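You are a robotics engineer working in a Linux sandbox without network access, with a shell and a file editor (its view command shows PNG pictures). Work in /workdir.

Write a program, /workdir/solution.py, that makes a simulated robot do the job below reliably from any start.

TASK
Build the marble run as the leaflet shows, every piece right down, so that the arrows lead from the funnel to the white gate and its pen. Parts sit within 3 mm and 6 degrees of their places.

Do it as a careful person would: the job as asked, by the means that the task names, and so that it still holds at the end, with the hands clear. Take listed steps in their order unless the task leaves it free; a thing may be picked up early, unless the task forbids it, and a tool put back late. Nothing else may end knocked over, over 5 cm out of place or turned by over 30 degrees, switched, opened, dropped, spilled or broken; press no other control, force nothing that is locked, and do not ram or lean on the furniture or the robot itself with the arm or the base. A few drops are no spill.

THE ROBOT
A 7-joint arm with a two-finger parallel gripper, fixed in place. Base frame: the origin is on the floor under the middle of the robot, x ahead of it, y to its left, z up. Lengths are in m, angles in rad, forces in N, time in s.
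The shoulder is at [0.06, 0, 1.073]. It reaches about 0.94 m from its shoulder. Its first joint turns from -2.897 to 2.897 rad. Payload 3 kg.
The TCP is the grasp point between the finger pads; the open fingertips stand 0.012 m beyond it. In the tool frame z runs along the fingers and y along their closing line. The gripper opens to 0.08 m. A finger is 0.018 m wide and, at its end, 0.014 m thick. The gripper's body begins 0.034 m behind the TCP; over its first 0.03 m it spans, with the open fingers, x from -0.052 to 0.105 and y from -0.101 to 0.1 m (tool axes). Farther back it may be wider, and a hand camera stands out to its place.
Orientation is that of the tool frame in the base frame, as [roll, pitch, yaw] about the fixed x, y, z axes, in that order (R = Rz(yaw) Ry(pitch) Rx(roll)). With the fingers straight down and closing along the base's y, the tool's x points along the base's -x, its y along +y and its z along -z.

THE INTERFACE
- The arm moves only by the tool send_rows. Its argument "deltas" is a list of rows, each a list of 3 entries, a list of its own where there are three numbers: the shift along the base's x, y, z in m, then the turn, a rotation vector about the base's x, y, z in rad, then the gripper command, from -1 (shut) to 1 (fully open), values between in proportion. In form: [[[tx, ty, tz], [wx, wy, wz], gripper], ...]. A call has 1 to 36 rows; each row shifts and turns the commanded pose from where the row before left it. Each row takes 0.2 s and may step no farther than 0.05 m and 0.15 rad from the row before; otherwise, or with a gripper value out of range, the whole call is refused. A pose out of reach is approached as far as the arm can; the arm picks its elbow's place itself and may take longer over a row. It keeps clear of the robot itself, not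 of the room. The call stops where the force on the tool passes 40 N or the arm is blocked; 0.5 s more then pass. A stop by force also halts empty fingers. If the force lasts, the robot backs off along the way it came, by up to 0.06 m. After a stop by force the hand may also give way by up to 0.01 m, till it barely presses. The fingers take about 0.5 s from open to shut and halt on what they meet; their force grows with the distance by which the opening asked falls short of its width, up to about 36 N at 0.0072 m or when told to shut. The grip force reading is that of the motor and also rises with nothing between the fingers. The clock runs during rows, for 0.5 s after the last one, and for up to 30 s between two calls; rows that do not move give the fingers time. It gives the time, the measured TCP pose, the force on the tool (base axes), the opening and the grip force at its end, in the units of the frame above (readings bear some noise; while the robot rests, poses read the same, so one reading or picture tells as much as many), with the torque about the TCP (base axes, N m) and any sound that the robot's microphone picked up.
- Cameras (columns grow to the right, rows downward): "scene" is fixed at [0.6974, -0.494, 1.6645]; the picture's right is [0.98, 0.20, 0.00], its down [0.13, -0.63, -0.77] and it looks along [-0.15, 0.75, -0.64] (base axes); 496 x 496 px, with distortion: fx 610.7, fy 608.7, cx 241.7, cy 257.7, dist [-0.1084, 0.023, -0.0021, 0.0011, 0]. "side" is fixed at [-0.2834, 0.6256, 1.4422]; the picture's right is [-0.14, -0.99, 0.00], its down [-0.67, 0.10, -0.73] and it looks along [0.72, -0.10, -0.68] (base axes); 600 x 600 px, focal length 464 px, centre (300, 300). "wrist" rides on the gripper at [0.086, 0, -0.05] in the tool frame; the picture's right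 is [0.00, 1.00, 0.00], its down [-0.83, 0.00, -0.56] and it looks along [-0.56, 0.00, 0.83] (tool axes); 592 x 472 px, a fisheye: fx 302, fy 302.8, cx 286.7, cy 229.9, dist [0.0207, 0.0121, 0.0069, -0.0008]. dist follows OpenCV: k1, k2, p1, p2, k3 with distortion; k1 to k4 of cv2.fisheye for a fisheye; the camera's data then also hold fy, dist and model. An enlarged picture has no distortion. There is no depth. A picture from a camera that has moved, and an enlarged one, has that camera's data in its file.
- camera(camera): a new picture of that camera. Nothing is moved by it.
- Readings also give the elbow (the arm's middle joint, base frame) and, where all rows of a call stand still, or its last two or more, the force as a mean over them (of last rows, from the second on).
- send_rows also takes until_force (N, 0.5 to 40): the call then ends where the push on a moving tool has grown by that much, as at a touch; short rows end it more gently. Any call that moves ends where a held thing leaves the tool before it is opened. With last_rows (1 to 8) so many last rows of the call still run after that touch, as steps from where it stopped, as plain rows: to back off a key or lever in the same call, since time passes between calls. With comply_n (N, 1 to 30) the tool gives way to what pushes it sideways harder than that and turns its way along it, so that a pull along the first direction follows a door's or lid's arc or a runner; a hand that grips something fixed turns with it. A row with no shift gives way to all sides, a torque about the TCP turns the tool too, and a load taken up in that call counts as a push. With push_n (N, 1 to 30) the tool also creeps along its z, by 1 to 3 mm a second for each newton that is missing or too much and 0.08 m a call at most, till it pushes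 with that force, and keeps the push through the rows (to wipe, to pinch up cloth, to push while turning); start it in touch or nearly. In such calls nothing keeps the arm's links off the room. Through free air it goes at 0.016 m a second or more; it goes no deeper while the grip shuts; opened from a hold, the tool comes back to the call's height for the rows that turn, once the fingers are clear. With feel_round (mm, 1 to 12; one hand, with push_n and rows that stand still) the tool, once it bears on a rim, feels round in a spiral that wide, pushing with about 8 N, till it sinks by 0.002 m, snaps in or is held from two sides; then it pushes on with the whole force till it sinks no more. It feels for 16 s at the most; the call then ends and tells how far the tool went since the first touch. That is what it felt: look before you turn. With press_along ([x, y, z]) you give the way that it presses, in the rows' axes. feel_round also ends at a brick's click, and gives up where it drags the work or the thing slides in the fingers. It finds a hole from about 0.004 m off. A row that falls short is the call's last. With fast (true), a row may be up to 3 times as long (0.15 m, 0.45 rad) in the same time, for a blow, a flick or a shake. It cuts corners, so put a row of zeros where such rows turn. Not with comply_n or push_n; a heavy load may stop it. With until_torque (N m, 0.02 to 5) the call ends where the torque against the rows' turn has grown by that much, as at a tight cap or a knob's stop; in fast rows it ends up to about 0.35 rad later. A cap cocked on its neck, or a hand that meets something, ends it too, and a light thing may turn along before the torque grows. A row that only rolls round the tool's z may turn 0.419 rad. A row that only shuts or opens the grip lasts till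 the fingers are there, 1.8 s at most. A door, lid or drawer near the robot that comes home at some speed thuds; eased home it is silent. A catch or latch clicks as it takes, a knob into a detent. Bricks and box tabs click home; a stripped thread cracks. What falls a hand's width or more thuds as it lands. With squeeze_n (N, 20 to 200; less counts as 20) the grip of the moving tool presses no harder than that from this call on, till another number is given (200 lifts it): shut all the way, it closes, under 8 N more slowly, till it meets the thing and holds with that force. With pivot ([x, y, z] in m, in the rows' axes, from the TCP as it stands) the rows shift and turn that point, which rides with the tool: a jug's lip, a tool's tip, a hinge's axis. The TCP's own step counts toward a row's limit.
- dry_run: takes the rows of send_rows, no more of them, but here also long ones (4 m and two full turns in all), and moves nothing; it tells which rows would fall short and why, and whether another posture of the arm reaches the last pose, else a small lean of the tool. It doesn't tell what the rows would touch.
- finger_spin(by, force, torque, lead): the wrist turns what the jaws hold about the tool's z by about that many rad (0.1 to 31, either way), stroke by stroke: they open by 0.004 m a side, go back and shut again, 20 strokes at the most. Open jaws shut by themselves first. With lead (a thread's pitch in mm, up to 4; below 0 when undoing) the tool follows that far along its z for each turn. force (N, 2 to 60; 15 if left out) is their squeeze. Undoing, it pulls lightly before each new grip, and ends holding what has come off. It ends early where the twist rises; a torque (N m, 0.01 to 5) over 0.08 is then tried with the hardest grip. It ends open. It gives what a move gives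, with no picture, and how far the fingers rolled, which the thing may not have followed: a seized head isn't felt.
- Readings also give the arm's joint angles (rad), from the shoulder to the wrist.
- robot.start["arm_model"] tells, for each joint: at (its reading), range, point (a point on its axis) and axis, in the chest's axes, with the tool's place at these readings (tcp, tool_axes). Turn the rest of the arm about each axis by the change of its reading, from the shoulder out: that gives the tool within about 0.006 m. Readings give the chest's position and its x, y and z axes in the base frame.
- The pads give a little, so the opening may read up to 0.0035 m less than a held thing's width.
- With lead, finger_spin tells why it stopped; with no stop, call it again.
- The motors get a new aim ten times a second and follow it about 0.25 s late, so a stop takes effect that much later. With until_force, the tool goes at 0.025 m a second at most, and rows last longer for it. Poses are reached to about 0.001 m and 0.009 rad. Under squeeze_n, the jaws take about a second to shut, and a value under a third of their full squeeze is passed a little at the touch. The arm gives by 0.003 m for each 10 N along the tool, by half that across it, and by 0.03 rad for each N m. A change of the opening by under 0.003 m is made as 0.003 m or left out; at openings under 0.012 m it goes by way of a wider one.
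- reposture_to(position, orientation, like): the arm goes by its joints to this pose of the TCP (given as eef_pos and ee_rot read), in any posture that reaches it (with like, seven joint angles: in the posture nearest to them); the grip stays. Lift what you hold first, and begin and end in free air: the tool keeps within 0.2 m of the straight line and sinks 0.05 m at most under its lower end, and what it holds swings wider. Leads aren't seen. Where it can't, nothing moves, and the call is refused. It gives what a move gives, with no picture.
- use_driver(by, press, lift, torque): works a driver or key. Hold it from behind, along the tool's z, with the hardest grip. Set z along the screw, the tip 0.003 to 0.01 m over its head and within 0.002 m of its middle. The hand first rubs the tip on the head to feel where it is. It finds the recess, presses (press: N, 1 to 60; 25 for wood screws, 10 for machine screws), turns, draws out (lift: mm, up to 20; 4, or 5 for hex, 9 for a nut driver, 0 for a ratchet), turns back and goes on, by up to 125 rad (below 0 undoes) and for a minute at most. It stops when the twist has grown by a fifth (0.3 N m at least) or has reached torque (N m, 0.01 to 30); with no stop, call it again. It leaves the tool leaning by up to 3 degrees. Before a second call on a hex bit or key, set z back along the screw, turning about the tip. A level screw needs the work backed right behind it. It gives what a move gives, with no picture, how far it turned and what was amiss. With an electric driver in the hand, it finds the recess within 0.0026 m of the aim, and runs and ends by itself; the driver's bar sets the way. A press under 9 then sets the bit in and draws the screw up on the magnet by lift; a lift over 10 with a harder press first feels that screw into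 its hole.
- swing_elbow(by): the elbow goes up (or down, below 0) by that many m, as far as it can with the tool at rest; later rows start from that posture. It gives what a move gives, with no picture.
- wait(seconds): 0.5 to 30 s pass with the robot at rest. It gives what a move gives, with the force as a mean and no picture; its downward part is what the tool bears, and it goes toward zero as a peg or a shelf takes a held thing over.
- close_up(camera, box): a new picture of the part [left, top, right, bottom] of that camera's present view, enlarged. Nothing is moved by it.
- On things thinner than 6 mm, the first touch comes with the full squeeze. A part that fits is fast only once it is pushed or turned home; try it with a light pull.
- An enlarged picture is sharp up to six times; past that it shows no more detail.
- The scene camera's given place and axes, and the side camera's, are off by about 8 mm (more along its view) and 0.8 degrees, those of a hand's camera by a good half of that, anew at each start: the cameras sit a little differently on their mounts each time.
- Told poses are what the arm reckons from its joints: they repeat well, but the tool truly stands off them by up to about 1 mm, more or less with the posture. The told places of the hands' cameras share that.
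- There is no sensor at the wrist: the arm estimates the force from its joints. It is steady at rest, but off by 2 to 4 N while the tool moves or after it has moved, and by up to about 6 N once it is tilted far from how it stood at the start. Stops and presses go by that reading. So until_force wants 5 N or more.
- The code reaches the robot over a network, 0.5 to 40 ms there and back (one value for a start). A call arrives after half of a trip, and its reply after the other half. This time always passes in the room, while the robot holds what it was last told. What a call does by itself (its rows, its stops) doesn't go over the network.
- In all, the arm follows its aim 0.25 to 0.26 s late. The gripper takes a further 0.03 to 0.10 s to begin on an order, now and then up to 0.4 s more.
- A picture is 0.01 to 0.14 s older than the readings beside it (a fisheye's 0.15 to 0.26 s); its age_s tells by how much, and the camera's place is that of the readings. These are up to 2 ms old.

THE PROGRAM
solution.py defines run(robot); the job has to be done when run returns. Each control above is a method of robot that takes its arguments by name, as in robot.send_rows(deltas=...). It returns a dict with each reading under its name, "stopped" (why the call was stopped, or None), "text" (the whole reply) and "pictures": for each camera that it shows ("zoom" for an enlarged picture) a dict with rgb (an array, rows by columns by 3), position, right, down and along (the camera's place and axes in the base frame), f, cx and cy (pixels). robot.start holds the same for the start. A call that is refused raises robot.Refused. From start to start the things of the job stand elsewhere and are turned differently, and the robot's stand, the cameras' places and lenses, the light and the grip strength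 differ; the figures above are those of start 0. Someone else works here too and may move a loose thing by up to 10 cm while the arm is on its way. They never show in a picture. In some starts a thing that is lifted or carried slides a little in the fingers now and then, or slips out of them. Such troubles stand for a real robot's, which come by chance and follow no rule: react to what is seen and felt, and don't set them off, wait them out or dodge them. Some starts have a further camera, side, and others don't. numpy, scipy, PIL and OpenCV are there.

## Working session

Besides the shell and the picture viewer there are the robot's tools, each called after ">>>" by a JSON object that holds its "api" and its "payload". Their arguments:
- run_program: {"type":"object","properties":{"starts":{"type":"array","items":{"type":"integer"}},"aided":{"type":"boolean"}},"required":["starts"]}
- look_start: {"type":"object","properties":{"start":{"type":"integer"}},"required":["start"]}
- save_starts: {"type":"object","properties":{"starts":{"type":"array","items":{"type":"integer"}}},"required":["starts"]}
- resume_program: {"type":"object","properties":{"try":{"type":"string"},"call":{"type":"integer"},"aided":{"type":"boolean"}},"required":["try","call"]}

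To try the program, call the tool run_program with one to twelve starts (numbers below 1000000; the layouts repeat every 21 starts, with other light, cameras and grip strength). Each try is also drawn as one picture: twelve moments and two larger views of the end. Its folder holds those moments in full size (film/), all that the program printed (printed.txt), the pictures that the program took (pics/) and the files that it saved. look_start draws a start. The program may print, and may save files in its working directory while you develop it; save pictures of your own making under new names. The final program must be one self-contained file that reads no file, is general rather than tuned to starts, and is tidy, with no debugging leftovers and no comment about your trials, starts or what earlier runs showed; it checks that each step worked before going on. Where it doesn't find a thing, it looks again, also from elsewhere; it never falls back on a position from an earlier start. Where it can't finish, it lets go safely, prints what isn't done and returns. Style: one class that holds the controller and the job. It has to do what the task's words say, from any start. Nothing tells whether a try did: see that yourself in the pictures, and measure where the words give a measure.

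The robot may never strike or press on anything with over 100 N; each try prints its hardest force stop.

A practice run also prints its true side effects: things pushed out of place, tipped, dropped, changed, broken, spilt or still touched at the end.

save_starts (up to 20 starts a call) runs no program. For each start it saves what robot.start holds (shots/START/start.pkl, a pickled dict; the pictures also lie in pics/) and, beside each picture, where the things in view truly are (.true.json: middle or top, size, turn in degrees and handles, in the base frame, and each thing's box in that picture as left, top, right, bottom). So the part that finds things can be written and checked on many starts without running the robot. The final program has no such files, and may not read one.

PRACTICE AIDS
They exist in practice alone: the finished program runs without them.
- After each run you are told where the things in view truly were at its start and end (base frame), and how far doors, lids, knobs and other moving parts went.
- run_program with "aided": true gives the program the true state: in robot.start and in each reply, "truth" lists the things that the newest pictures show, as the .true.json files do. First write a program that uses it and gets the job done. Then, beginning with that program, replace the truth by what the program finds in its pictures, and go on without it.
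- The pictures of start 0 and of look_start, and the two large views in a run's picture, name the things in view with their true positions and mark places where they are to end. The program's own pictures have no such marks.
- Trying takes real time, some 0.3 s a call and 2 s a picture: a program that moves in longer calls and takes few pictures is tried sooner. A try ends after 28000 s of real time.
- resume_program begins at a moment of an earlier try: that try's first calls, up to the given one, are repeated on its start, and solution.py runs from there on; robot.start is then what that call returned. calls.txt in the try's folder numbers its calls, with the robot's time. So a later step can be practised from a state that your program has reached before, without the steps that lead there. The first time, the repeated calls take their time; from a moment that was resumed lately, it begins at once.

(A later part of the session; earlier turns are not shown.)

>>> {"api": "run_program", "payload": {"starts": [1,4,15]}}

```text
start 1: the program crashed; ended at 127 s after 66 calls; force stops 0; side effects: marble tube2 is still touched; picture: runs/010_start1/film.png
truly, at the start (base frame, m): marble run base middle [0.448, 0.392, 0.765], turned -44.0 degrees; blue marble tube middle [0.236, 0.704, 0.778], turned -137.0 degrees; blue marble tube middle [0.26, 0.562, 0.778], turned 88.0 degrees; white marble gate middle [0.457, 0.191, 0.778], turned -104.0 degrees; blue marble tube middle [0.144, 0.574, 0.778], turned 47.0 degrees; red marble chute middle [0.676, 0.402, 0.776], turned 111.0 degrees; green marble chute middle [0.387, 0.652, 0.778], turned 135.0 degrees; yellow marble tube middle [0.531, 0.149, 0.778], turned 66.0 degrees; orange marble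 chute middle [0.577, 0.505, 0.776], turned -130.0 degrees; yellow marble tube middle [0.427, 0.264, 0.778], turned -158.0 degrees; purple marble chute middle [0.778, 0.171, 0.776], turned -47.0 degrees; teal marble spire middle [0.359, 0.329, 0.781], turned -16.0 degrees; yellow marble tube middle [0.595, 0.254, 0.778], turned -67.0 degrees; pink marble funnel middle [0.656, 0.18, 0.777], turned 178.0 degrees
truly, at the end (base frame, m): marble run base middle [0.448, 0.392, 0.765], turned -44.0 degrees; blue marble tube middle [0.236, 0.704, 0.778], turned -137.0 degrees; blue marble tube middle [0.386, 0.493, 0.79], turned 30.0 degrees; white marble gate middle [0.457, 0.191, 0.778], turned -104.0 degrees; blue marble tube middle [0.144, 0.574, 0.778], turned 47.0 degrees; red marble chute middle [0.676, 0.402, 0.776], turned 111.0 degrees; green marble chute middle [0.387, 0.652, 0.778], turned 135.0 degrees; yellow marble tube middle [0.531, 0.149, 0.778], turned 66.0 degrees; orange marble chute middle [0.577, 0.505, 0.776], turned -130.0 degrees; yellow marble tube middle [0.427, 0.264, 0.778], turned -158.0 degrees; purple marble chute middle [0.778, 0.171, 0.776], turned -47.0 degrees; teal marble spire middle [0.359, 0.329, 0.781], turned -16.0 degrees; yellow marble tube middle [0.595, 0.254, 0.778], turned -67.0 degrees; pink marble funnel middle [0.656, 0.18, 0.777], turned 178.0 degrees; blue work board middle [0.453, 0.397, 0.752], turned -44.0 degrees; marble run leaflet middle [0.48, 0.85, 0.882], turned -37.0 degrees
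Traceback (most recent call last):
  File "solution.py", line 1360, in run
    try: s.build()
         ~~~~~~~^^
  File "solution.py", line 1298, in build
    self.advance(len(self.built()), reviewed)
    ~~~~~~~~~~~~^^^^^^^^^^^^^^^^^^^^^^^^^^^^^
  File "solution.py", line 1268, in advance
    self.insert(step, move.target)
    ~~~~~~~~~~~^^^^^^^^^^^^^^^^^^^
  File "solution.py", line 1227, in insert
    if self.lower(target @ self.hold, 0.003) < 0.003:
       ~~~~~~~~~~^^^^^^^^^^^^^^^^^^^^^^^^^^^
  File "solution.py", line 1334, in g
    r=f(self,*a,**k); self.was=b; after(self,r,*a); return r
                                  ~~~~~^^^^^^^^^^^
TypeError: <lambda>() takes 3 positional arguments but 4 were given

start 4: the program crashed; ended at 120 s after 64 calls; force stops 0; side effects: marble tube2 is still touched; picture: runs/010_start4/film.png
truly, at the start (base frame, m): marble run base middle [0.435, 0.35, 0.762], turned -48.0 degrees; blue marble tube middle [0.167, 0.371, 0.762], turned 129.0 degrees; blue marble tube middle [0.317, 0.586, 0.774], turned 82.0 degrees; white marble gate middle [0.432, 0.163, 0.774], turned -151.0 degrees; blue marble tube middle [0.199, 0.472, 0.774], turned 151.0 degrees; red marble chute middle [0.699, 0.243, 0.772], turned -138.0 degrees; green marble chute middle [0.361, 0.646, 0.774], turned 135.0 degrees; yellow marble tube middle [0.468, 0.068, 0.769], turned -94.0 degrees; orange marble chute middle [0.18, 0.573, 0.774], turned -148.0 degrees; yellow marble tube middle [0.776, 0.076, 0.769], turned -6.0 degrees; purple marble chute middle [0.554, 0.426, 0.774], turned 125.0 degrees; teal marble spire middle [0.284, 0.228, 0.759], turned -160.0 degrees; yellow marble tube middle [0.677, 0.076, 0.774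], turned 69.0 degrees; pink marble funnel middle [0.585, 0.165, 0.773], turned -43.0 degrees
truly, at the end (base frame, m): marble run base middle [0.435, 0.351, 0.762], turned -48.0 degrees; blue marble tube middle [0.167, 0.371, 0.762], turned 129.0 degrees; blue marble tube middle [0.383, 0.451, 0.786], turned 18.0 degrees; white marble gate middle [0.432, 0.163, 0.774], turned -151.0 degrees; blue marble tube middle [0.199, 0.472, 0.774], turned 151.0 degrees; red marble chute middle [0.699, 0.243, 0.772], turned -138.0 degrees; green marble chute middle [0.361, 0.646, 0.774], turned 135.0 degrees; yellow marble tube middle [0.468, 0.068, 0.769], turned -94.0 degrees; orange marble chute middle [0.18, 0.573, 0.774], turned -148.0 degrees; yellow marble tube middle [0.776, 0.076, 0.769], turned -6.0 degrees; purple marble chute middle [0.554, 0.426, 0.774], turned 125.0 degrees; teal marble spire middle [0.284, 0.228, 0.759], turned -160.0 degrees; yellow marble tube middle [0.677, 0.076, 0.774], turned 69.0 degrees; pink marble funnel middle [0.585, 0.165, 0.773], turned -43.0 degrees; blue work board middle [0.44, 0.355, 0.749], turned -48.0 degrees; marble run leaflet middle [0.512, 0.728, 0.879], turned -39.0 degrees
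Traceback (most recent call last):
  File "solution.py", line 1360, in run
    try: s.build()
         ~~~~~~~^^
  File "solution.py", line 1298, in build
    self.advance(len(self.built()), reviewed)
    ~~~~~~~~~~~~^^^^^^^^^^^^^^^^^^^^^^^^^^^^^
  File "solution.py", line 1268, in advance
    self.insert(step, move.target)
    ~~~~~~~~~~~^^^^^^^^^^^^^^^^^^^
  File "solution.py", line 1227, in insert
    if self.lower(target @ self.hold, 0.003) < 0.003:
       ~~~~~~~~~~^^^^^^^^^^^^^^^^^^^^^^^^^^^
  File "solution.py", line 1334, in g
    r=f(self,*a,**k); self.was=b; after(self,r,*a); return r
                                  ~~~~~^^^^^^^^^^^
TypeError: <lambda>() takes 3 positional arguments but 4 were given

start 15: the program crashed; ended at 126 s after 62 calls; force stops 0; side effects: marble tube2 is still touched; picture: runs/010_start15/film.png
truly, at the start (base frame, m): marble run base middle [0.374, 0.354, 0.763], turned -41.0 degrees; blue marble tube middle [0.04, 0.49, 0.776], turned -73.0 degrees; blue marble tube middle [0.182, 0.538, 0.776], turned 83.0 degrees; white marble gate middle [0.509, 0.119, 0.776], turned 55.0 degrees; blue marble tube middle [0.155, 0.389, 0.776], turned -16.0 degrees; red marble chute middle [0.69, 0.022, 0.763], turned -135.0 degrees; green marble chute middle [0.293, 0.609, 0.776], turned -45.0 degrees; yellow marble tube middle [0.378, 0.18, 0.776], turned 46.0 degrees; orange marble chute middle [0.244, 0.561, 0.776], turned -45.0 degrees; yellow marble tube middle [0.492, 0.054, 0.776], turned -41.0 degrees; purple marble chute middle [0.519, 0.229, 0.776], turned -140.0 degrees; teal marble spire middle [0.195, 0.344, 0.778], turned 92.0 degrees; yellow marble tube middle [0.703, 0.311, 0.763], turned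 139.0 degrees; pink marble funnel middle [0.589, 0.144, 0.775], turned -59.0 degrees; blue work board middle [0.4, 0.342, 0.749], turned -45.0 degrees
truly, at the end (base frame, m): marble run base middle [0.374, 0.354, 0.763], turned -41.0 degrees; blue marble tube middle [0.04, 0.49, 0.776], turned -73.0 degrees; blue marble tube middle [0.306, 0.452, 0.788], turned 37.0 degrees; white marble gate middle [0.509, 0.119, 0.776], turned 55.0 degrees; blue marble tube middle [0.155, 0.389, 0.776], turned -16.0 degrees; red marble chute middle [0.69, 0.022, 0.763], turned -135.0 degrees; green marble chute middle [0.293, 0.609, 0.776], turned -45.0 degrees; yellow marble tube middle [0.378, 0.18, 0.776], turned 46.0 degrees; orange marble chute middle [0.244, 0.561, 0.776], turned -45.0 degrees; yellow marble tube middle [0.492, 0.054, 0.776], turned -41.0 degrees; purple marble chute middle [0.519, 0.229, 0.776], turned -140.0 degrees; teal marble spire middle [0.195, 0.344, 0.778], turned 92.0 degrees; yellow marble tube middle [0.703, 0.311, 0.763], turned 139.0 degrees; pink marble funnel middle [0.589, 0.144, 0.775], turned -59.0 degrees; blue work board middle [0.4, 0.342, 0.749], turned -45.0 degrees; marble run leaflet middle [0.513, 0.755, 0.879], turned -53.0 degrees
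Traceback (most recent call last):
  File "solution.py", line 1360, in run
    try: s.build()
         ~~~~~~~^^
  File "solution.py", line 1298, in build
    self.advance(len(self.built()), reviewed)
    ~~~~~~~~~~~~^^^^^^^^^^^^^^^^^^^^^^^^^^^^^
  File "solution.py", line 1268, in advance
    self.insert(step, move.target)
    ~~~~~~~~~~~^^^^^^^^^^^^^^^^^^^
  File "solution.py", line 1227, in insert
    if self.lower(target @ self.hold, 0.003) < 0.003:
       ~~~~~~~~~~^^^^^^^^^^^^^^^^^^^^^^^^^^^
  File "solution.py", line 1334, in g
    r=f(self,*a,**k); self.was=b; after(self,r,*a); return r
                                  ~~~~~^^^^^^^^^^^
TypeError: <lambda>() takes 3 positional arguments but 4 were given
```

```bash
cd /workdir && python lg.py 010
```

```text
== 010_start1
SURVEY scale 1.0495 base (447.5 391.0 764.9) (-44.0) missing []
0 blue t0 fin (0.3 0.0)  L0.0 w34.2
[111] Traceback (most recent call last):
File "solution.py", line 1360, in run
try: s.build()
~~~~~~~^^
File "solution.py", line 1298, in build
self.advance(len(self.built()), reviewed)
~~~~~~~~~~~~^^^^^^^^^^^^^^^^^^^^^^^^^^^^^
File "solution.py", line 1268, in advance
self.insert(step, move.target)
~~~~~~~~~~~^^^^^^^^^^^^^^^^^^^
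File "solution.py", line 1227, in insert
if self.lower(target @ self.hold, 0.003) < 0.003:
~~~~~~~~~~^^^^^^^^^^^^^^^^^^^^^^^^^^^
File "solution.py", line 1334, in g
r=f(self,*a,**k); self.was=b; after(self,r,*a); return r
~~~~~^^^^^^^^^^^
TypeError: <lambda>() takes 3 positional arguments but 4 were given
[111] END 0 clock 127.0
   min insp 0.74 pick 0.77 hold 0.8 track 0.67 worst [0, 0]
== 010_start4
SURVEY scale 0.9992 base (435.2 350.1 761.6) (-48.4) missing []
0 blue t0 fin (5.2 5.0)  L0.9 w32.4
[105] Traceback (most recent call last):
File "solution.py", line 1360, in run
try: s.build()
~~~~~~~^^
File "solution.py", line 1298, in build
self.advance(len(self.built()), reviewed)
~~~~~~~~~~~~^^^^^^^^^^^^^^^^^^^^^^^^^^^^^
File "solution.py", line 1268, in advance
self.insert(step, move.target)
~~~~~~~~~~~^^^^^^^^^^^^^^^^^^^
File "solution.py", line 1227, in insert
if self.lower(target @ self.hold, 0.003) < 0.003:
~~~~~~~~~~^^^^^^^^^^^^^^^^^^^^^^^^^^^
File "solution.py", line 1334, in g
r=f(self,*a,**k); self.was=b; after(self,r,*a); return r
~~~~~^^^^^^^^^^^
TypeError: <lambda>() takes 3 positional arguments but 4 were given
[105] END 0 clock 120.1
   min insp 0.74 pick 0.79 hold 0.76 track 0.69 worst [0, 0]
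== 010_start15
SURVEY scale 1.0577 base (373.5 353.8 762.9) (-41.4) missing []
0 blue t1 fin (4.5 5.0)  L-0.3 w33.3
[122] Traceback (most recent call last):
File "solution.py", line 1360, in run
try: s.build()
~~~~~~~^^
File "solution.py", line 1298, in build
self.advance(len(self.built()), reviewed)
~~~~~~~~~~~~^^^^^^^^^^^^^^^^^^^^^^^^^^^^^
File "solution.py", line 1268, in advance
self.insert(step, move.target)
~~~~~~~~~~~^^^^^^^^^^^^^^^^^^^
File "solution.py", line 1227, in insert
if self.lower(target @ self.hold, 0.003) < 0.003:
~~~~~~~~~~^^^^^^^^^^^^^^^^^^^^^^^^^^^
File "solution.py", line 1334, in g
r=f(self,*a,**k); self.was=b; after(self,r,*a); return r
~~~~~^^^^^^^^^^^
TypeError: <lambda>() takes 3 positional arguments but 4 were given
[122] END 0 clock 126.2
   min insp 0.77 pick 0.84 hold 0.84 track 0.64 worst [0, 0]
```

```bash
cd /workdir && ls && cat build.sh && cat exp/devlog.py && cat lg.py && wc -l src/*
```

```text
build.sh
dev.py
ed.py
exp
lg.py
mont.py
pics
runs
shots
solution.py
src
start0
tools_truth.py
cd /workdir; cat src/a_geometry.py src/b_camera.py src/c_fit.py src/c_find.py src/c_hold.py src/d_arm.py src/e_look.py src/f_job.py > solution.py
[ "$1" = dev ] && cat exp/devlog.py >> solution.py; python -m py_compile solution.py; rm -rf __pycache__


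import time, pickle, traceback, functools
LOG=open('log.txt','w',buffering=1); T0=time.time(); ME=[None]; PICS=[0]
def L(*a): print(f'[{time.time()-T0:.0f}]',*a,file=LOG)
def mm(v): return '('+' '.join(f'{x*1e3:.1f}' for x in np.ravel(v))+')'
def dg(v): return '('+' '.join(f'{np.degrees(x):.1f}' for x in np.ravel(v))+')'
def diff(a,b): return mm(moved(b,MIDDLE)-moved(a,MIDDLE))+dg(turn_between(a,b))
def dshow(v,things,others):
    u,n,sh=draw(v,outline(things,v.pose[:3,3],others)); im=np.ascontiguousarray(v.rgb[...,::-1])
    for p in u[sh>0]: cv2.circle(im,tuple((p*8).round().astype(int).tolist()),7,(0,255,0),-1,cv2.LINE_AA,3)
    return im
_refit=refit
def refit(piece,views,others,slack=.003):
    r=_refit(piece,views,others,slack); who=traceback.extract_stack(limit=2)[0].name
    if who in ('inspect','measure_hold','pick','socket_pose','confirm','review','check_run'):
        L('   refit',who,piece.colour,f'{r.score:.2f}',diff(piece.pose,r.pose),[getattr(v,'n',0) for v in views])
        if who!='review':
            for v in views: cv2.imwrite(f'v{v.n:03d}.jpg',dshow(v,[r],others))
    return r
def wrap(name,after):
    f=getattr(MarbleRun,name)
    def g(self,*a,**k):
        b=self.base.pose if self.base else None
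        r=f(self,*a,**k); self.was=b; after(self,r,*a); return r
    setattr(MarbleRun,name,g)
def _pic(s,r,*a):
    PICS[0]+=1; r.n=PICS[0]
    pickle.dump((changed(r,tones=0,strength=0,angles=0,free=0,rgb=cv2.imencode('.jpg',r.rgb,[1,97,7,0x111111])[1]),s.reading['gripper_width'],s.tool(),s.base,s.pieces,s.held,s.hold),open('views.pkl','ab'))
wrap('picture',_pic)
def _fol(s,r,poses,*a):
    q=np.array(s.reading['joint angles']); d=q-s.postures(s.tool()[None])[0][0]
    if (not r and 'as was asked' not in str(s.reading['stopped'])) or abs(d).max()>.9: L('   follow',r,str(s.reading['stopped'] or (not r and 'reach'))[:110].replace('\n',' '),'short',mm((poses[-1]-s.tool())[:3,3]),'q',q.round(1).tolist(),'F',s.reading['contact_force'])
wrap('follow',_fol)
wrap('lower',lambda s,r,p:L('  lower',mm(r),'xy',mm((s.tool()-p)[:2,3])))
wrap('grip',lambda s,r,o:o or L('  grip',s.reading['gripper_width'],s.reading['gripper_force']))
wrap('track_run',lambda s,r,v,*a:L('  track',r,diff(s.was,s.base.pose),f'{sighting([s.base,*s.built()],v):.2f}'))
wrap('is_seated',lambda s,r,p,k:L('  seated',k,p.colour,r,diff(s.place_of(k),p.pose)))
def state(s): pickle.dump({k:v for k,v in vars(s).items() if k not in('robot','reading')}|{'reading':{k:v for k,v in s.reading.items() if k!='pictures'}},open(f'state{PICS[0]:03d}.pkl','wb'))
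def _plan(s,m,p,k):
    if not m: state(s); return L('PLAN none',k,p.colour)
    L('PLAN',k,p.colour,p.kind,mm(middle(p)),f'tilt {np.degrees(np.arccos(p.pose[2,2].clip(-1,1))):.0f}','final' if m.final else 'park'+mm(m.target[:3,3]),'hold',mm(m.hold[:3,3]),'leans',dg([norm(lean_and_yaw(x@m.hold)[0]) for x in (p.pose,m.target)]),'clock',s.reading['clock'])
wrap('plan',_plan)
def _sur(s,r,*a):
    state(s); L('SURVEY seat',mm(s.seat[:3,3]),mm(turn_between(np.eye(4),s.seat)),'scale',round(s.base.scale,4),'base',mm(moved(sized(s.base),np.array([0,-.0275,.01]))),dg(bearing(s.base.pose[:3,0])),'missing',[p.colour for p in s.pieces if p.pose is None])
wrap('survey',_sur); wrap('review',_sur)
def _si(self,*a): Exception.__init__(self,*a); L('SETBACK',*a,'pic',PICS[0],[f.name for f in traceback.extract_stack(limit=7) if f.name not in('g','_si')])
Setback.__init__=_si
def run(robot):
    s=MarbleRun(robot)
    try: s.build()
    except BaseException: L(traceback.format_exc()); raise
    finally: state(s); L('END',len(s.built()),'clock',s.reading['clock'])
# compact view of run logs: python lg.py 010 [start]
import sys,glob,re
def nums(t): return [float(x) for x in re.findall(r'-?\d+\.\d+',t)]
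brief='-b' in sys.argv; A=[a for a in sys.argv[1:] if a!='-b']
for f in sorted(glob.glob(f'/workdir/runs/{A[0]}_start{A[1] if len(A)>1 else "*"}/log.txt'),key=lambda f:int(f.split('start')[1].split('/')[0])):
    print('==',f.split('/')[3]); cur=''; odd=False; lo={}; worst=[0,0]
    def flush():
        global cur,odd
        if cur and (odd or not brief): print(cur)
        cur=''; odd=False
    for l in open(f):
        t=l.split(None,1)[1].strip() if l[0]=='[' else l.rstrip(); w=t.split()
        if not w: continue
        if w[0]=='refit':
            n=nums(t); k=w[1][:4]; lo[k]=min(lo.get(k,1),n[0]) if k!='meas' else 1
            if k=='meas': c=lo['_']=lo.get('_',0)+1; 
            if k=='meas' and c%3==0: lo['hold']=min(lo.get('hold',1),n[0])
            if k=='meas' and c%3==2: continue
            if (k!='revi' and max(map(abs,n[1:4]))>2.5) or n[0]<.4: cur+=f' <{k} {w[2]} {n[0]} {max(map(abs,n[1:4]))} {t[t.rindex("["):]}>'; odd=True
        elif w[0]=='PLAN':
            flush(); cur=t if w[1]=='none' else f"{w[1]} {w[2]} t{w[8]} {'fin' if 'final' in t else 'park'} {t[t.index('leans')+6:t.index('clock')]}"; odd='final' not in t or int(w[8])>20
        elif w[0]=='lower': n=nums(t); cur+=f' L{n[0]}'; odd|=abs(n[0])>2.5
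        elif w[0]=='grip': cur+=f' w{float(w[1])*1e3:.1f}'
        elif w[0]=='track':
            n=nums(t); lo['track']=min(lo.get('track',1),n[-1])
            if max(map(abs,n[:3]))>2.5 or w[1]!='True': cur+=' <'+t+'>'; odd=True
        elif w[0]=='seated':
            n=nums(t); d=sum(x*x for x in n[:3])**.5; cur+=f' seat{n[:3]}'+(f' yaw{n[5]}' if w[2] in('white','red','green','orange','purple') else '')+('' if w[3]=='True' else ' NOT'); odd|=w[3]!='True'; worst[0]=max(worst[0],round(d,1))
            if w[2]=='white': worst[1]=n[5]
        elif w[0]=='SURVEY': flush(); (brief and t.endswith('[]')) or print('SURVEY',t[t.index('scale'):])
        else: flush(); print(l.strip()[:200].replace("'",''))
    flush(); print('   min',*[f'{k} {v}' for k,v in lo.items() if k not in('_','meas')],'worst',worst)
  232 src/a_geometry.py
  116 src/b_camera.py
  170 src/c_find.py
  158 src/c_fit.py
   62 src/c_hold.py
  178 src/d_arm.py
  150 src/e_look.py
  243 src/f_job.py
 1309 total
```

```bash
cd /workdir && cat src/a_geometry* src/b_camera* src/c_fit*
```

```text
"""Builds the marble run of the leaflet.

The hand's camera is calibrated on the room, and the base and the pieces are found by fitting
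their shapes to its pictures. Each piece is then gripped, measured in the hand, felt down into
its socket and checked by eye. A piece that lies on its side or is hard to reach is tilted or
set down on the way. Poses are 4 x 4 matrices in the robot's base frame, in metres.
"""
from collections import Counter
from functools import lru_cache
from itertools import combinations, compress, islice, product
from types import SimpleNamespace

import cv2
import numpy as np
from numpy.linalg import inv, norm
from scipy import ndimage
from scipy.optimize import least_squares, linear_sum_assignment
from scipy.spatial import cKDTree
from scipy.spatial.transform import Rotation

# The leaflet's steps: colour, kind, place along the base in socket spacings (the pen is at +1),
# storey, and turn against the base. Unturned, an arrow points to the pen's end of the base and
# the gate opens into the pen.
LEAFLET = [
    ("blue", "tube", -1, 0, 0), ("blue", "tube", 0, 0, 0), ("white", "gate", 1, 0, 0),
    ("blue", "tube", -1, 1, 0), ("red", "chute", 0.5, 1, 0),
    ("green", "chute", -0.5, 2, 0), ("yellow", "tube", 1, 2, 0),
    ("orange", "chute", -0.5, 3, np.pi), ("yellow", "tube", 1, 3, 0),
    ("teal", "spire", -1, 4, 0), ("purple", "chute", 0.5, 4, np.pi),
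    ("yellow", "tube", 1, 5, 0),
    ("pink", "funnel", 1, 6, 0),
]
HUES = {"purple": 270, "green": 122, "red": 358, "orange": 23, "pink": 342, "teal": 170, "blue": 217, "yellow": 41}

# The tilts at which a piece can rest on the table.
RESTS = {"tube": np.radians([0, 90, 180]), "gate": np.radians([0, 90, 180]), "spire": np.radians([0, 90, 116.6]),
         "chute": np.radians([0, 90, -90, 180]), "funnel": np.radians([0, 61.5, 180])}

# Where the pads may meet a piece: x, z and width in mm, and how much worse that is than the best.
TUBE_GRIPS = [(0, 33, 32, 0), (0, 39, 32, 0.3), (0, 44, 32, 0.9), (0, 17, 32, 1)]
GRIPS = {"tube": TUBE_GRIPS, "gate": TUBE_GRIPS,
         "spire": [(0, 19.5, 32, 0), (0, 22.5, 32, 0.3)], "funnel": [(0, 38, 58, 0), (0, 42, 58, 0.5)],
         "chute": [(0, 21, 24, 0), (-18, 22, 24, 0.5), (18, 20, 24, 0.5),
                   (-55, 35, 32, 2), (55, 35, 32, 2), (-55, 45, 32, 3), (55, 43, 32, 2.5)]}

# The kit at its nominal size; its true scale is measured on the base.
SPACING = 0.110       # between sockets
STOREY = 0.036        # from piece to piece in a column
FIRST_FOOT = 0.011    # of the lowest pieces, over the base's underside
SPIGOT = 0.009        # how deep a piece sinks into the one below
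BOARD = 0.006         # thickness of the work board

X, Y, Z = np.eye(3)
FINGERS_DOWN = np.diag([-1.0, 1.0, -1.0, 1.0])
FULL_OPENING = 0.08
PLAY = 0.012          # by which the open fingers are wider than the piece
CELL = 0.002          # of the map of heights
SEEN = 0.36           # the least agreement of an outline with the pictures that counts as a sighting


# Rigid motions

def shift(vector):
    pose = np.eye(4)
    pose[:3, 3] = vector
    return pose


def turn(vector, about=(0, 0, 0)):
    pose = np.eye(4)
    pose[:3, :3] = cv2.Rodrigues(np.asarray(vector, float))[0]
    pose[:3, 3] = about - pose[:3, :3] @ about
    return pose


def frame(position, axes):
    pose = shift(position)
    pose[:3, :3] = Rotation.from_matrix(np.transpose(axes)).as_matrix()
    return pose


def moved(pose, points):
    """Points under a pose, or under each of a stack of poses."""
    origin = pose[..., None, :3, 3] if np.ndim(points) > 1 else pose[..., :3, 3]
    return points @ np.swapaxes(pose[..., :3, :3], -1, -2) + origin


def turn_between(start, end):
    return Rotation.from_matrix(end[..., :3, :3] @ np.swapaxes(start[..., :3, :3], -1, -2)).as_rotvec()


def unit(vectors):
    return vectors / (norm(vectors, axis=-1, keepdims=True) + 1e-12)


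def bearing(vectors):
    return np.arctan2(vectors[..., 1], vectors[..., 0])


def wrapped(angle, middle=0.0):
    return (angle - middle + np.pi) % (2 * np.pi) + middle - np.pi


def circle(count):
    return np.arange(count) * 2 * np.pi / count


def lean_and_yaw(tools):
    """Splits tool orientations into a yaw with the fingers down and a lean (rotation vector)."""
    along = tools[..., :3, 2]
    lean = unit(np.cross(-Z, along)) * np.arccos(np.clip(-along[..., 2:], -1, 1))
    return lean, bearing(Rotation.from_rotvec(-lean).apply(-tools[..., :3, 0]))


# Shapes, drawn in mm as quadrilaterals that run anticlockwise seen from outside

def skin(rings):
    rings = np.asarray(rings, float)
    corners = [rings[:-1, :-1], rings[:-1, 1:], rings[1:, 1:], rings[1:, :-1]]
    return np.stack(corners, 2).reshape(-1, 4, 3)


def lathe(profile, sides, x=0.0, start=0.0, end=2 * np.pi):
    angles = np.linspace(start, end, round(sides * (end - start) / (2 * np.pi)) + 1)
    return skin([[(x + r * np.cos(a), r * np.sin(a), z) for a in angles] for r, z in profile])


def draw_kind(kind, fine):
    """A piece standing on z = 0. The rough drawing leaves out the chamfers."""
    sides = 40 if fine else 16
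    foot = ([(11.9, 0), (13, 1.5)] if fine else [(12.6, 0)]) + [(13, 9), (16, 9)]
    rim = ([(16, 44.4), (15.4, 45)] if fine else [(16, 45)]) + [(13.8, 45)]
    tube = [(10.5, 0)] + foot + rim + [(13.8, 9), (10.5, 7), (10.5, 0)]
    if kind == "tube":
        return [lathe(tube, sides)]
    if kind == "spire":
        return [lathe([(0, 0)] + foot + [(16, 21), (2, 49), (0, 49)], sides)]
    if kind == "funnel":
        bowl = [(16, 17), (29, 31), (29, 43), (26.5, 43), (26.5, 32), (9.5, 17), (9.5, 0)]
        return [lathe([(9.5, 0)] + foot + bowl, sides)]
    if kind == "gate":
        sill, floor = [(0, 0)] + foot + [(16, 13)], [(13.8, 13), (0, 13)]
        lintel = [(16, 35)] + rim + [(13.8, 35)]
        left, right = np.radians([-90 - 37.5, -90 + 37.5])
        return [lathe(sill + lintel + floor, sides, 0, right, left + 2 * np.pi),
                lathe(sill + floor, sides, 0, left, right),
                lathe(lintel + lintel[:1], sides, 0, left, right)]
    if kind == "chute":
        def sloped(x, y, z):
            return x, y, 21.4 + z - 0.075 * x
        section = [(-12, -8), (12, -8), (12, 8), (9.5, 8), (9.5, -5), (-9.5, -5), (-9.5, 8), (-12, 8), (-12, -8)]
        arrow = [[(-20, -1.4), (7, -1.4), (7, 1.4), (-20, 1.4)], [(7, -4.6), (20, 0), (7, 4.6), (7, 0)]]
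        return [lathe([(0, 0)] + foot + rim + [(13.8, 20), (0, 20)], sides, -55), lathe(tube, sides, 55),
                skin([[sloped(x, y, z) for y, z in section] for x in (-45, 45)]),
                [[sloped(x, 12.2 * side, z) for x, z in outline[::-side]] for side in (-1, 1) for outline in arrow]]

    def corner(x, y, quarter):
        return [(x + 19.7 * np.cos(a), y + 19.7 * np.sin(a)) for a in np.radians(90 * quarter + np.arange(0, 91, 18))]

    def pen(out, z):
        bow = [(110 - (27 + out) * np.cos(a), -60 - (27 + out) * np.sin(a), z) for a in np.linspace(0, np.pi, 7)]
        return [(90 - out, -12, z)] + bow + [(130 + out, -12, z)]
    plate = (corner(120, 15, 0) + corner(-120, 15, 1) + corner(-120, -15, 2) + [(80.3, -34.7)]
             + corner(100, -70, 2) + corner(120, -70, 3) + [(139.7, 15)])
    hub = [(110, 0)] * len(plate)
    return ([skin([[(x, y, z) for x, y in ring] for ring, z in ((hub, 0), (plate, 0), (plate, 7), (hub, 7))]),
             skin([pen(1.5, 7), pen(1.5, 19), pen(-1.5, 19), pen(-1.5, 7)])]
            + [lathe([(17, 7), (17, 20), (13.8, 20), (13.8, 7)], sides, x) for x in (-110, 0, 110)])


def cover(quads, gap):
    """Points all over the quadrilaterals, at most a gap apart."""
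    points = []
    for a, b, c, d in quads:
        u = np.linspace(0, 1, int(max(norm(b - a), norm(c - d)) / gap) + 2)[:, None, None]
        v = np.linspace(0, 1, int(max(norm(d - a), norm(c - b)) / gap) + 2)[:, None]
        points.append(((a + (b - a) * u) * (1 - v) + (d + (c - d) * u) * v).reshape(-1, 3))
    return np.unique(np.concatenate(points).round(5), axis=0)


def make_shape(kind, fine):
    """A kind's faces, and short strokes along their edges with the two faces that meet there."""
    quads = np.concatenate(draw_kind(kind, fine)) / 1000
    normals = unit(np.cross(quads[:, 2] - quads[:, 0], quads[:, 3] - quads[:, 1]))
    edges = {}
    for face, quad in enumerate(quads.round(6).tolist()):
        for a, b in zip(quad, quad[1:] + quad[:1]):
            if a != b:
                edges.setdefault((*min(a, b), *max(a, b)), []).append(face)
    strokes, faces = [], []
    for ends, shared in edges.items():
        a, b = np.reshape(ends, (2, 3))
        count = max(1, round(norm(b - a) / (0.002 if fine else 0.005)))
        strokes += [a + (b - a) * [[i], [i + 1]] / count for i in range(count)]
        faces += [(shared[0], shared[-1])] * count
    one, other = np.transpose(faces)
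    return SimpleNamespace(quads=quads, normals=normals, strokes=np.stack(strokes, 1), one=one, other=other,
                           sharp=(one == other) | ((normals[one] * normals[other]).sum(1) < 0.85))


KINDS = ("base", "chute", "funnel", "spire", "gate", "tube")
ROUGH = {kind: make_shape(kind, False) for kind in KINDS}
FINE = {kind: make_shape(kind, True) for kind in KINDS}
SURFACE = {kind: cover(ROUGH[kind].quads, 0.003) for kind in KINDS}
MIDDLE = 0.024 * Z


def hand_blocks(opening):
    """The fingers, the gripper's body, the wrist and what is fixed to them, as blocks of two
    rectangles each, in the tool frame. The camera's block comes last."""
    def block(*levels):
        return [[(x0, y0, z), (x1, y0, z), (x1, y1, z), (x0, y1, z)] for x0, x1, y0, y1, z in levels]
    half = 500 * opening
    finger = np.array([block((-9, 9, half, half + 14.5, 12), (-9, 9, half, half + 14.5, -6)),
                       block((-9, 9, half + 8, half + 15, -6), (-11, 11, half + 13, half + 27, -24)),
                       block((-11, 11, half + 13, half + 27, -24), (-11, 11, half + 13, half + 27, -36))])
    camera = [[(106, y, -65), (86, y, -79), (72, y, -59), (92, y, -45)] for y in (-15, 15)]
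    return np.concatenate([finger, finger * [1, -1, 1], [
        block((-20, 20, -102, 102, -34), (-32, 32, -102, 102, -105)),
        block((-45, 45, -90, 90, -110), (-45, 45, -90, 90, -150)),
        block((-52, -27, -17, 17, -43), (-52, -27, -17, 17, -83)),
        block((25, 30, -7, 7, -82), (75, 80, -7, 7, -62)), camera]]) / 1000


def block_faces(block):
    return np.concatenate([block, skin(block[:, [0, 1, 2, 3, 0]])])


@lru_cache
def hand_points(opening):
    return np.concatenate([cover(block_faces(block), 0.007 if index < 6 else 0.016)
                           for index, block in enumerate(hand_blocks(opening))])


# The hand's camera

def make_view(picture):
    told = frame(picture["position"], [picture[axis] for axis in ("right", "down", "along")])
    return SimpleNamespace(rgb=picture["rgb"], told=told, pose=told, dist=picture.get("dist"),
                           focal=np.array([picture["f"], picture.get("fy", picture["f"])]),
                           centre=np.array([picture["cx"], picture["cy"]]) - 0.5)


def stretch(view, angle):
    """The fisheye's radius at an angle off its axis, over that angle."""
    return np.polyval([*view.dist[::-1], 1], np.minimum(angle, 1.6) ** 2)


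def project(view, points):
    local = (points - view.pose[:3, 3]) @ view.pose[:3, :3]
    if view.dist is None:
        return local[..., :2] / np.maximum(local[..., 2:], 0.001) * view.focal + view.centre
    across = np.hypot(local[..., :1], local[..., 1:2]) + 1e-9
    angle = np.arctan2(across, local[..., 2:])
    return local[..., :2] * (angle * stretch(view, angle) / across) * view.focal + view.centre


def rays(view, pixels):
    """The pixels' directions in the camera's own frame."""
    flat = (pixels - view.centre) / view.focal
    radius = norm(flat, axis=-1, keepdims=True)
    angle = np.arctan(radius)
    if view.dist is not None:
        for _ in range(8):
            angle = radius / stretch(view, angle)
    return np.concatenate([unit(flat) * np.sin(angle), np.cos(angle)], -1)


def sample(image, pixels):
    """The image at these pixels; zero outside it."""
    flat = np.reshape(pixels, (-1, 2)).astype(np.float32)
    padded = np.pad(flat, ((0, 1024 - len(flat) % 1024), (0, 0))).reshape(-1, 1024, 2)
    values = cv2.remap(image, padded, None, cv2.INTER_LINEAR).reshape(-1, *image.shape[2:])
    return values[:len(flat)].reshape(pixels.shape[:-1] + image.shape[2:])


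def crossings(eye, points, quads):
    """How far beyond each point its line of sight crosses each quadrilateral; infinite for a miss."""
    corners, sight = (quads - eye).astype(np.float32), (points - eye).astype(np.float32)
    normals = np.cross(corners[:, 2] - corners[:, 0], corners[:, 3] - corners[:, 1])
    offsets = (corners[:, 0] * normals).sum(1)
    walls = np.cross(corners, np.roll(corners, -1, 1) - corners) * np.copysign(1, offsets)[:, None, None]
    inside = (sight @ walls.transpose(1, 2, 0) >= 0).all(0)
    return np.where(inside, (offsets / (sight @ normals.T + 1e-20) - 1) * norm(sight, axis=1)[:, None], np.inf)


def open_sight(view, mount, opening):
    """The part of a picture that shows neither the hand nor the lens's dark corners."""
    height, width = view.rgb.shape[:2]
    sight = rays(view, np.stack(np.meshgrid(np.arange(1.5, width, 4), np.arange(1.5, height, 4)), -1))
    hand = np.concatenate([block_faces(block) for block in hand_blocks(opening)[:7]])
    free = np.isinf(crossings(mount[:3, 3], moved(mount, sight.reshape(-1, 3)), hand)).all(1).reshape(sight.shape[:2])
    free = cv2.erode((free & (sight[..., 2] > 0.47)).astype(np.uint8), np.ones((3, 3)))
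    return cv2.resize(free, (width, height), interpolation=cv2.INTER_NEAREST)


def match_views(views):
    """Spots that two views share: the numbers of both views, and the spot's ray in each."""
    sift, spots, pairs = cv2.SIFT_create(1500, contrastThreshold=0.015, enable_precise_upscale=True), [], []
    for view in views:
        keys, looks = sift.detectAndCompute(cv2.cvtColor(view.rgb, cv2.COLOR_RGB2GRAY), view.free)
        spots.append((rays(view, np.array([key.pt for key in keys])), np.sqrt(looks / looks.sum(1, keepdims=True))))
    for i, j in combinations(range(len(views)), 2):
        apart = 1 - spots[i][1] @ spots[j][1].T
        nearest, best = apart.argmin(1), np.partition(apart, 1, axis=1)
        sure = np.flatnonzero((best[:, 0] < 0.55 * best[:, 1]) & (apart.argmin(0)[nearest] == np.arange(len(apart))))
        pairs += [((i, j), (spots[i][0][k], spots[j][0][nearest[k]])) for k in sure]
    return map(np.array, zip(*pairs))


def calibrate(views):
    """How the camera truly sits against its told place, and the room's spots that show it."""
    numbers, sights = match_views(views)
    told = np.array([view.told for view in views])

    def lines(x):
        poses = (told @ shift(x[:3]) @ turn(x[3:]))[numbers]
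        return poses[..., :3, 3].swapaxes(0, 1), (poses[..., :3, :3] @ sights[..., None])[..., 0].swapaxes(0, 1)

    def misses(x):
        (here, there), (a, b) = lines(x)
        planes = np.cross(there - here, [a, b])
        return (planes[0] * b).sum(1) / (norm(planes, axis=(0, 2)) + 1e-9)
    x = np.zeros(6)
    for noise in (0.01, 0.003, 0.001):
        x = least_squares(misses, x, loss="cauchy", f_scale=noise, x_scale=0.01).x
    (here, there), (a, b) = lines(x)
    across = np.cross(a, b)
    depth = (np.cross(there - here, b) * across).sum(1) / ((across ** 2).sum(1) + 1e-12)
    good = (abs(misses(x)) < 0.0025) & (norm(across, axis=1) > 0.2) & (depth > 0.1)
    return shift(x[:3]) @ turn(x[3:]), (here + a * depth[:, None])[good]


def overlay(views, images, points):
    """What each view's image holds at these points; NaN where the view doesn't show them."""
    layers = []
    for view, image in zip(views, images):
        pixels = project(view, points)
        layers.append(sample(image, pixels).astype(np.float32))
        layers[-1][sample(view.free, pixels) == 0] = np.nan
    return np.array(layers)


def middling(layers):
    """The median of the layers that aren't NaN; zero where all are."""
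    count = np.isfinite(layers).sum(0, keepdims=True)
    ranks = np.concatenate([(count - 1) // 2, count // 2])
    return np.nan_to_num(np.take_along_axis(np.sort(layers, 0), ranks, 0).mean(0))


# Fitting shapes to pictures. A thing has a kind, a pose and a scale.

def changed(thing, **changes):
    return SimpleNamespace(**{**vars(thing), **changes})


def sized(thing):
    return thing.pose @ np.diag([thing.scale] * 3 + [1])


def surface(thing):
    return moved(sized(thing), SURFACE[thing.kind])


def middle(thing):
    return moved(sized(thing), MIDDLE)


def mark_edges(view):
    """Adds the picture's smoothed tones, and its edges' strengths and (doubled) angles."""
    tones = cv2.GaussianBlur(np.sqrt(view.rgb + np.float32(5)), (0, 0), 0.8)
    right, down = cv2.Sobel(tones, -1, 1, 0), cv2.Sobel(tones, -1, 0, 1)
    power = (right ** 2 + down ** 2).sum(2)
    grain = max(float(np.median(power[view.free > 0])), 0.3)
    view.tones, view.strength = tones / grain ** 0.5, power / (power + 6 * grain)
    view.angles = np.dstack([(right ** 2 - down ** 2).sum(2), (2 * right * down).sum(2)])
    view.angles /= (power + 6 * grain)[..., None]
    return view


def outline(things, eye, others=(), shapes=FINE):
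    """The things' edges that show from the eye, as short strokes: two ends x strokes x 3. An edge
    just in front of a parallel face of the same thing doesn't show."""
    sides, strokes = [], []
    for thing in [*things, *others]:
        shape, pose = shapes[thing.kind], sized(thing)
        front = ((moved(inv(pose), eye) - shape.quads[:, 0]) * shape.normals).sum(1) > 0
        sides.append((shape, pose, front, moved(pose, shape.quads[front])))
    for shape, pose, front, own in sides[:len(things)]:
        edge = (front[shape.one] != front[shape.other]) | (shape.sharp & front[shape.one])
        lines = moved(pose, shape.strokes[:, edge])
        parallel = shape.normals[np.where(front[shape.one], shape.one, shape.other)[edge]] @ shape.normals[front].T > 0.9
        beyond = crossings(eye, lines.mean(0), own)
        lines = lines[:, ~((beyond < -0.0003) | (parallel & (beyond > 0.001) & (beyond < 0.01))).any(1)]
        for quads in (side[3] for side in sides if side[3] is not own):
            corners = unit(quads.reshape(-1, 3) - eye)
            hidden = unit(lines[0] - eye) @ corners.mean(0) >= (corners @ corners.mean(0)).min()
            if hidden.any():
                hidden[hidden] = crossings(eye, lines[:, hidden].mean(0), quads).min(1) < -0.0003
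                lines = lines[:, ~hidden]
        strokes.append(lines)
    return np.concatenate(strokes, 1)


def draw(view, strokes):
    """The strokes' pixels, normals and lengths in a picture; no length where it doesn't show them."""
    starts, ends = project(view, strokes)
    pixels, ways = (starts + ends) / 2, ends - starts
    return pixels, unit(ways)[:, ::-1] * [1, -1], norm(ways, axis=1) * sample(view.free, pixels)


def agreement(things, views, shifts=np.zeros((1, 3)), others=(), shapes=FINE):
    """How well the outline runs along the pictures' edges (up to 1), for each shift of the things."""
    total, length, centre = np.zeros(len(shifts)), 30, np.mean([middle(thing) for thing in things], 0)
    for view in views:
        pixels, normals, lengths = draw(view, outline(things, view.pose[:3, 3], others, shapes))
        slides = (project(view, centre + shifts) - project(view, centre)).astype(np.float32)
        found = sample(view.angles, pixels.astype(np.float32) + slides[:, None]).reshape(len(shifts), -1)
        total += found @ (lengths * [np.cos(2 * bearing(normals)), np.sin(2 * bearing(normals))]).T.ravel()
        length += lengths.sum()
    return total / length


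def nearest_edges(view, pixels, normals, reach):
    """How far along its normal each pixel lies from an edge within about that reach, and a weight."""
    steps = np.arange(-round(2.5 * reach) - 1.5, round(2.5 * reach) + 2, 0.5)
    tones = sample(view.tones, pixels[:, None] + normals[:, None] * steps[:, None])
    slope = norm(tones[:, 2:] - tones[:, :-2], axis=2)
    before, here, after, steps = slope[:, :-2], slope[:, 1:-1], slope[:, 2:], steps[2:-2]
    trust = (here > before) * (here >= after) * here ** 2 / (here ** 2 + 0.15)
    best = np.arange(len(pixels)), (trust * here ** 0.3 * np.exp(-0.5 * (steps / reach) ** 2)).argmax(1)
    bend = np.minimum(before - 2 * here + after, -1e-6)
    miss = steps[best[1]] + np.clip(0.25 * (before - after) / bend, -0.5, 0.5)[best]
    return miss, trust[best] / (1 + (miss / reach) ** 2) ** 2


def fit(things, views, motion, spread, slack, others=()):
    """The parameters x, about as large as spread at most, for which motion(x, view) lays the
    things' outline on the pictures' edges. At first these may lie off it by slack (m)."""
    x = np.zeros(len(spread))
    for stage in (1, 0.5, 0.25, 0.1):
        seen = [(view, outline(things, moved(inv(motion(x, view)), view.pose[:3, 3]), others)) for view in views]
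        for _ in range(3):
            stiffness, pull = np.eye(len(x)), -x / spread
            for view, strokes in seen:
                now = moved(motion(x, view), strokes)
                pixels, normals, lengths = draw(view, now)
                if lengths.sum() > 20:
                    zoom = view.focal[0] / np.average(norm(now[0] - view.pose[:3, 3], axis=1), weights=lengths)
                    miss, weight = nearest_edges(view, pixels, normals, max(stage * slack * zoom, 0.8))
                    nudges = np.array([motion(x + nudge, view) for nudge in 0.001 * np.diag(spread)])
                    effect = ((project(view, moved(nudges, strokes[0])) - project(view, now[0])) * normals).sum(2)
                    weighted = 0.15 * weight * lengths * effect / 0.001
                    stiffness, pull = stiffness + weighted @ effect.T / 0.001, pull + weighted @ miss
            x += np.linalg.solve(stiffness, pull) * spread
    return x


def fit_motion(things, views, slack, turns, others=()):
    """The rigid motion that fits things to pictures; turns: how far they may be off about x, y, z."""
    centre = np.mean([middle(thing) for thing in things], 0)

    def motion(x, view=None):
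        return shift(x[:3]) @ turn(x[3:], centre)
    return motion(fit(things, views, motion, np.array([slack] * 3 + list(turns)), slack, others))


def fit_camera(base, things, views, slack):
    """Fits the camera's seat, the kit's scale and the base's pose together. Gives the change of the seat."""
    centre = base.pose[:3, 3]

    def resized(x):
        return changed(base, pose=shift(x[6:9]) @ turn(x[9:12], centre) @ base.pose, scale=base.scale + x[12])

    def seat(x):
        return shift(x[:3]) @ turn(x[3:6])

    def motion(x, view):
        return view.pose @ inv(view.pose @ seat(x)) @ sized(resized(x)) @ inv(sized(base))
    x = fit([base], views, motion, np.array([0.01] * 9 + [0.002, 0.002, 0.1, 0.1]), slack, things)
    vars(base).update(vars(resized(x)))
    return seat(x)


def grid(*steps):
    """All points with these x, y and z."""
    return np.stack(np.meshgrid(*steps, indexing="ij"), -1).reshape(-1, 3)


def around(reach, gap):
    return np.arange(-round(reach / gap), round(reach / gap) + 1) * gap


def coarse(view, point, pixel):
    """A smaller copy of a view, whose pixels are that wide (m) at the point."""
    factor = min(1.0, norm(point - view.pose[:3, 3]) / pixel / view.focal[0])
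    rgb, free = (cv2.resize(image, None, None, factor, factor, cv2.INTER_AREA) for image in (view.rgb, view.free))
    return mark_edges(changed(view, rgb=rgb, free=free, focal=view.focal * factor,
                              centre=(view.centre + 0.5) * factor - 0.5))


def best_of(guesses, views, shifts, others=(), shapes=ROUGH):
    """The guess that agrees best with the pictures, under the best of the shifts."""
    scores = np.array([agreement([guess], views, shifts, others, shapes) for guess in guesses])
    which, way = np.unravel_index(scores.argmax(), scores.shape)
    return changed(guesses[which], pose=shift(shifts[way]) @ guesses[which].pose)
```

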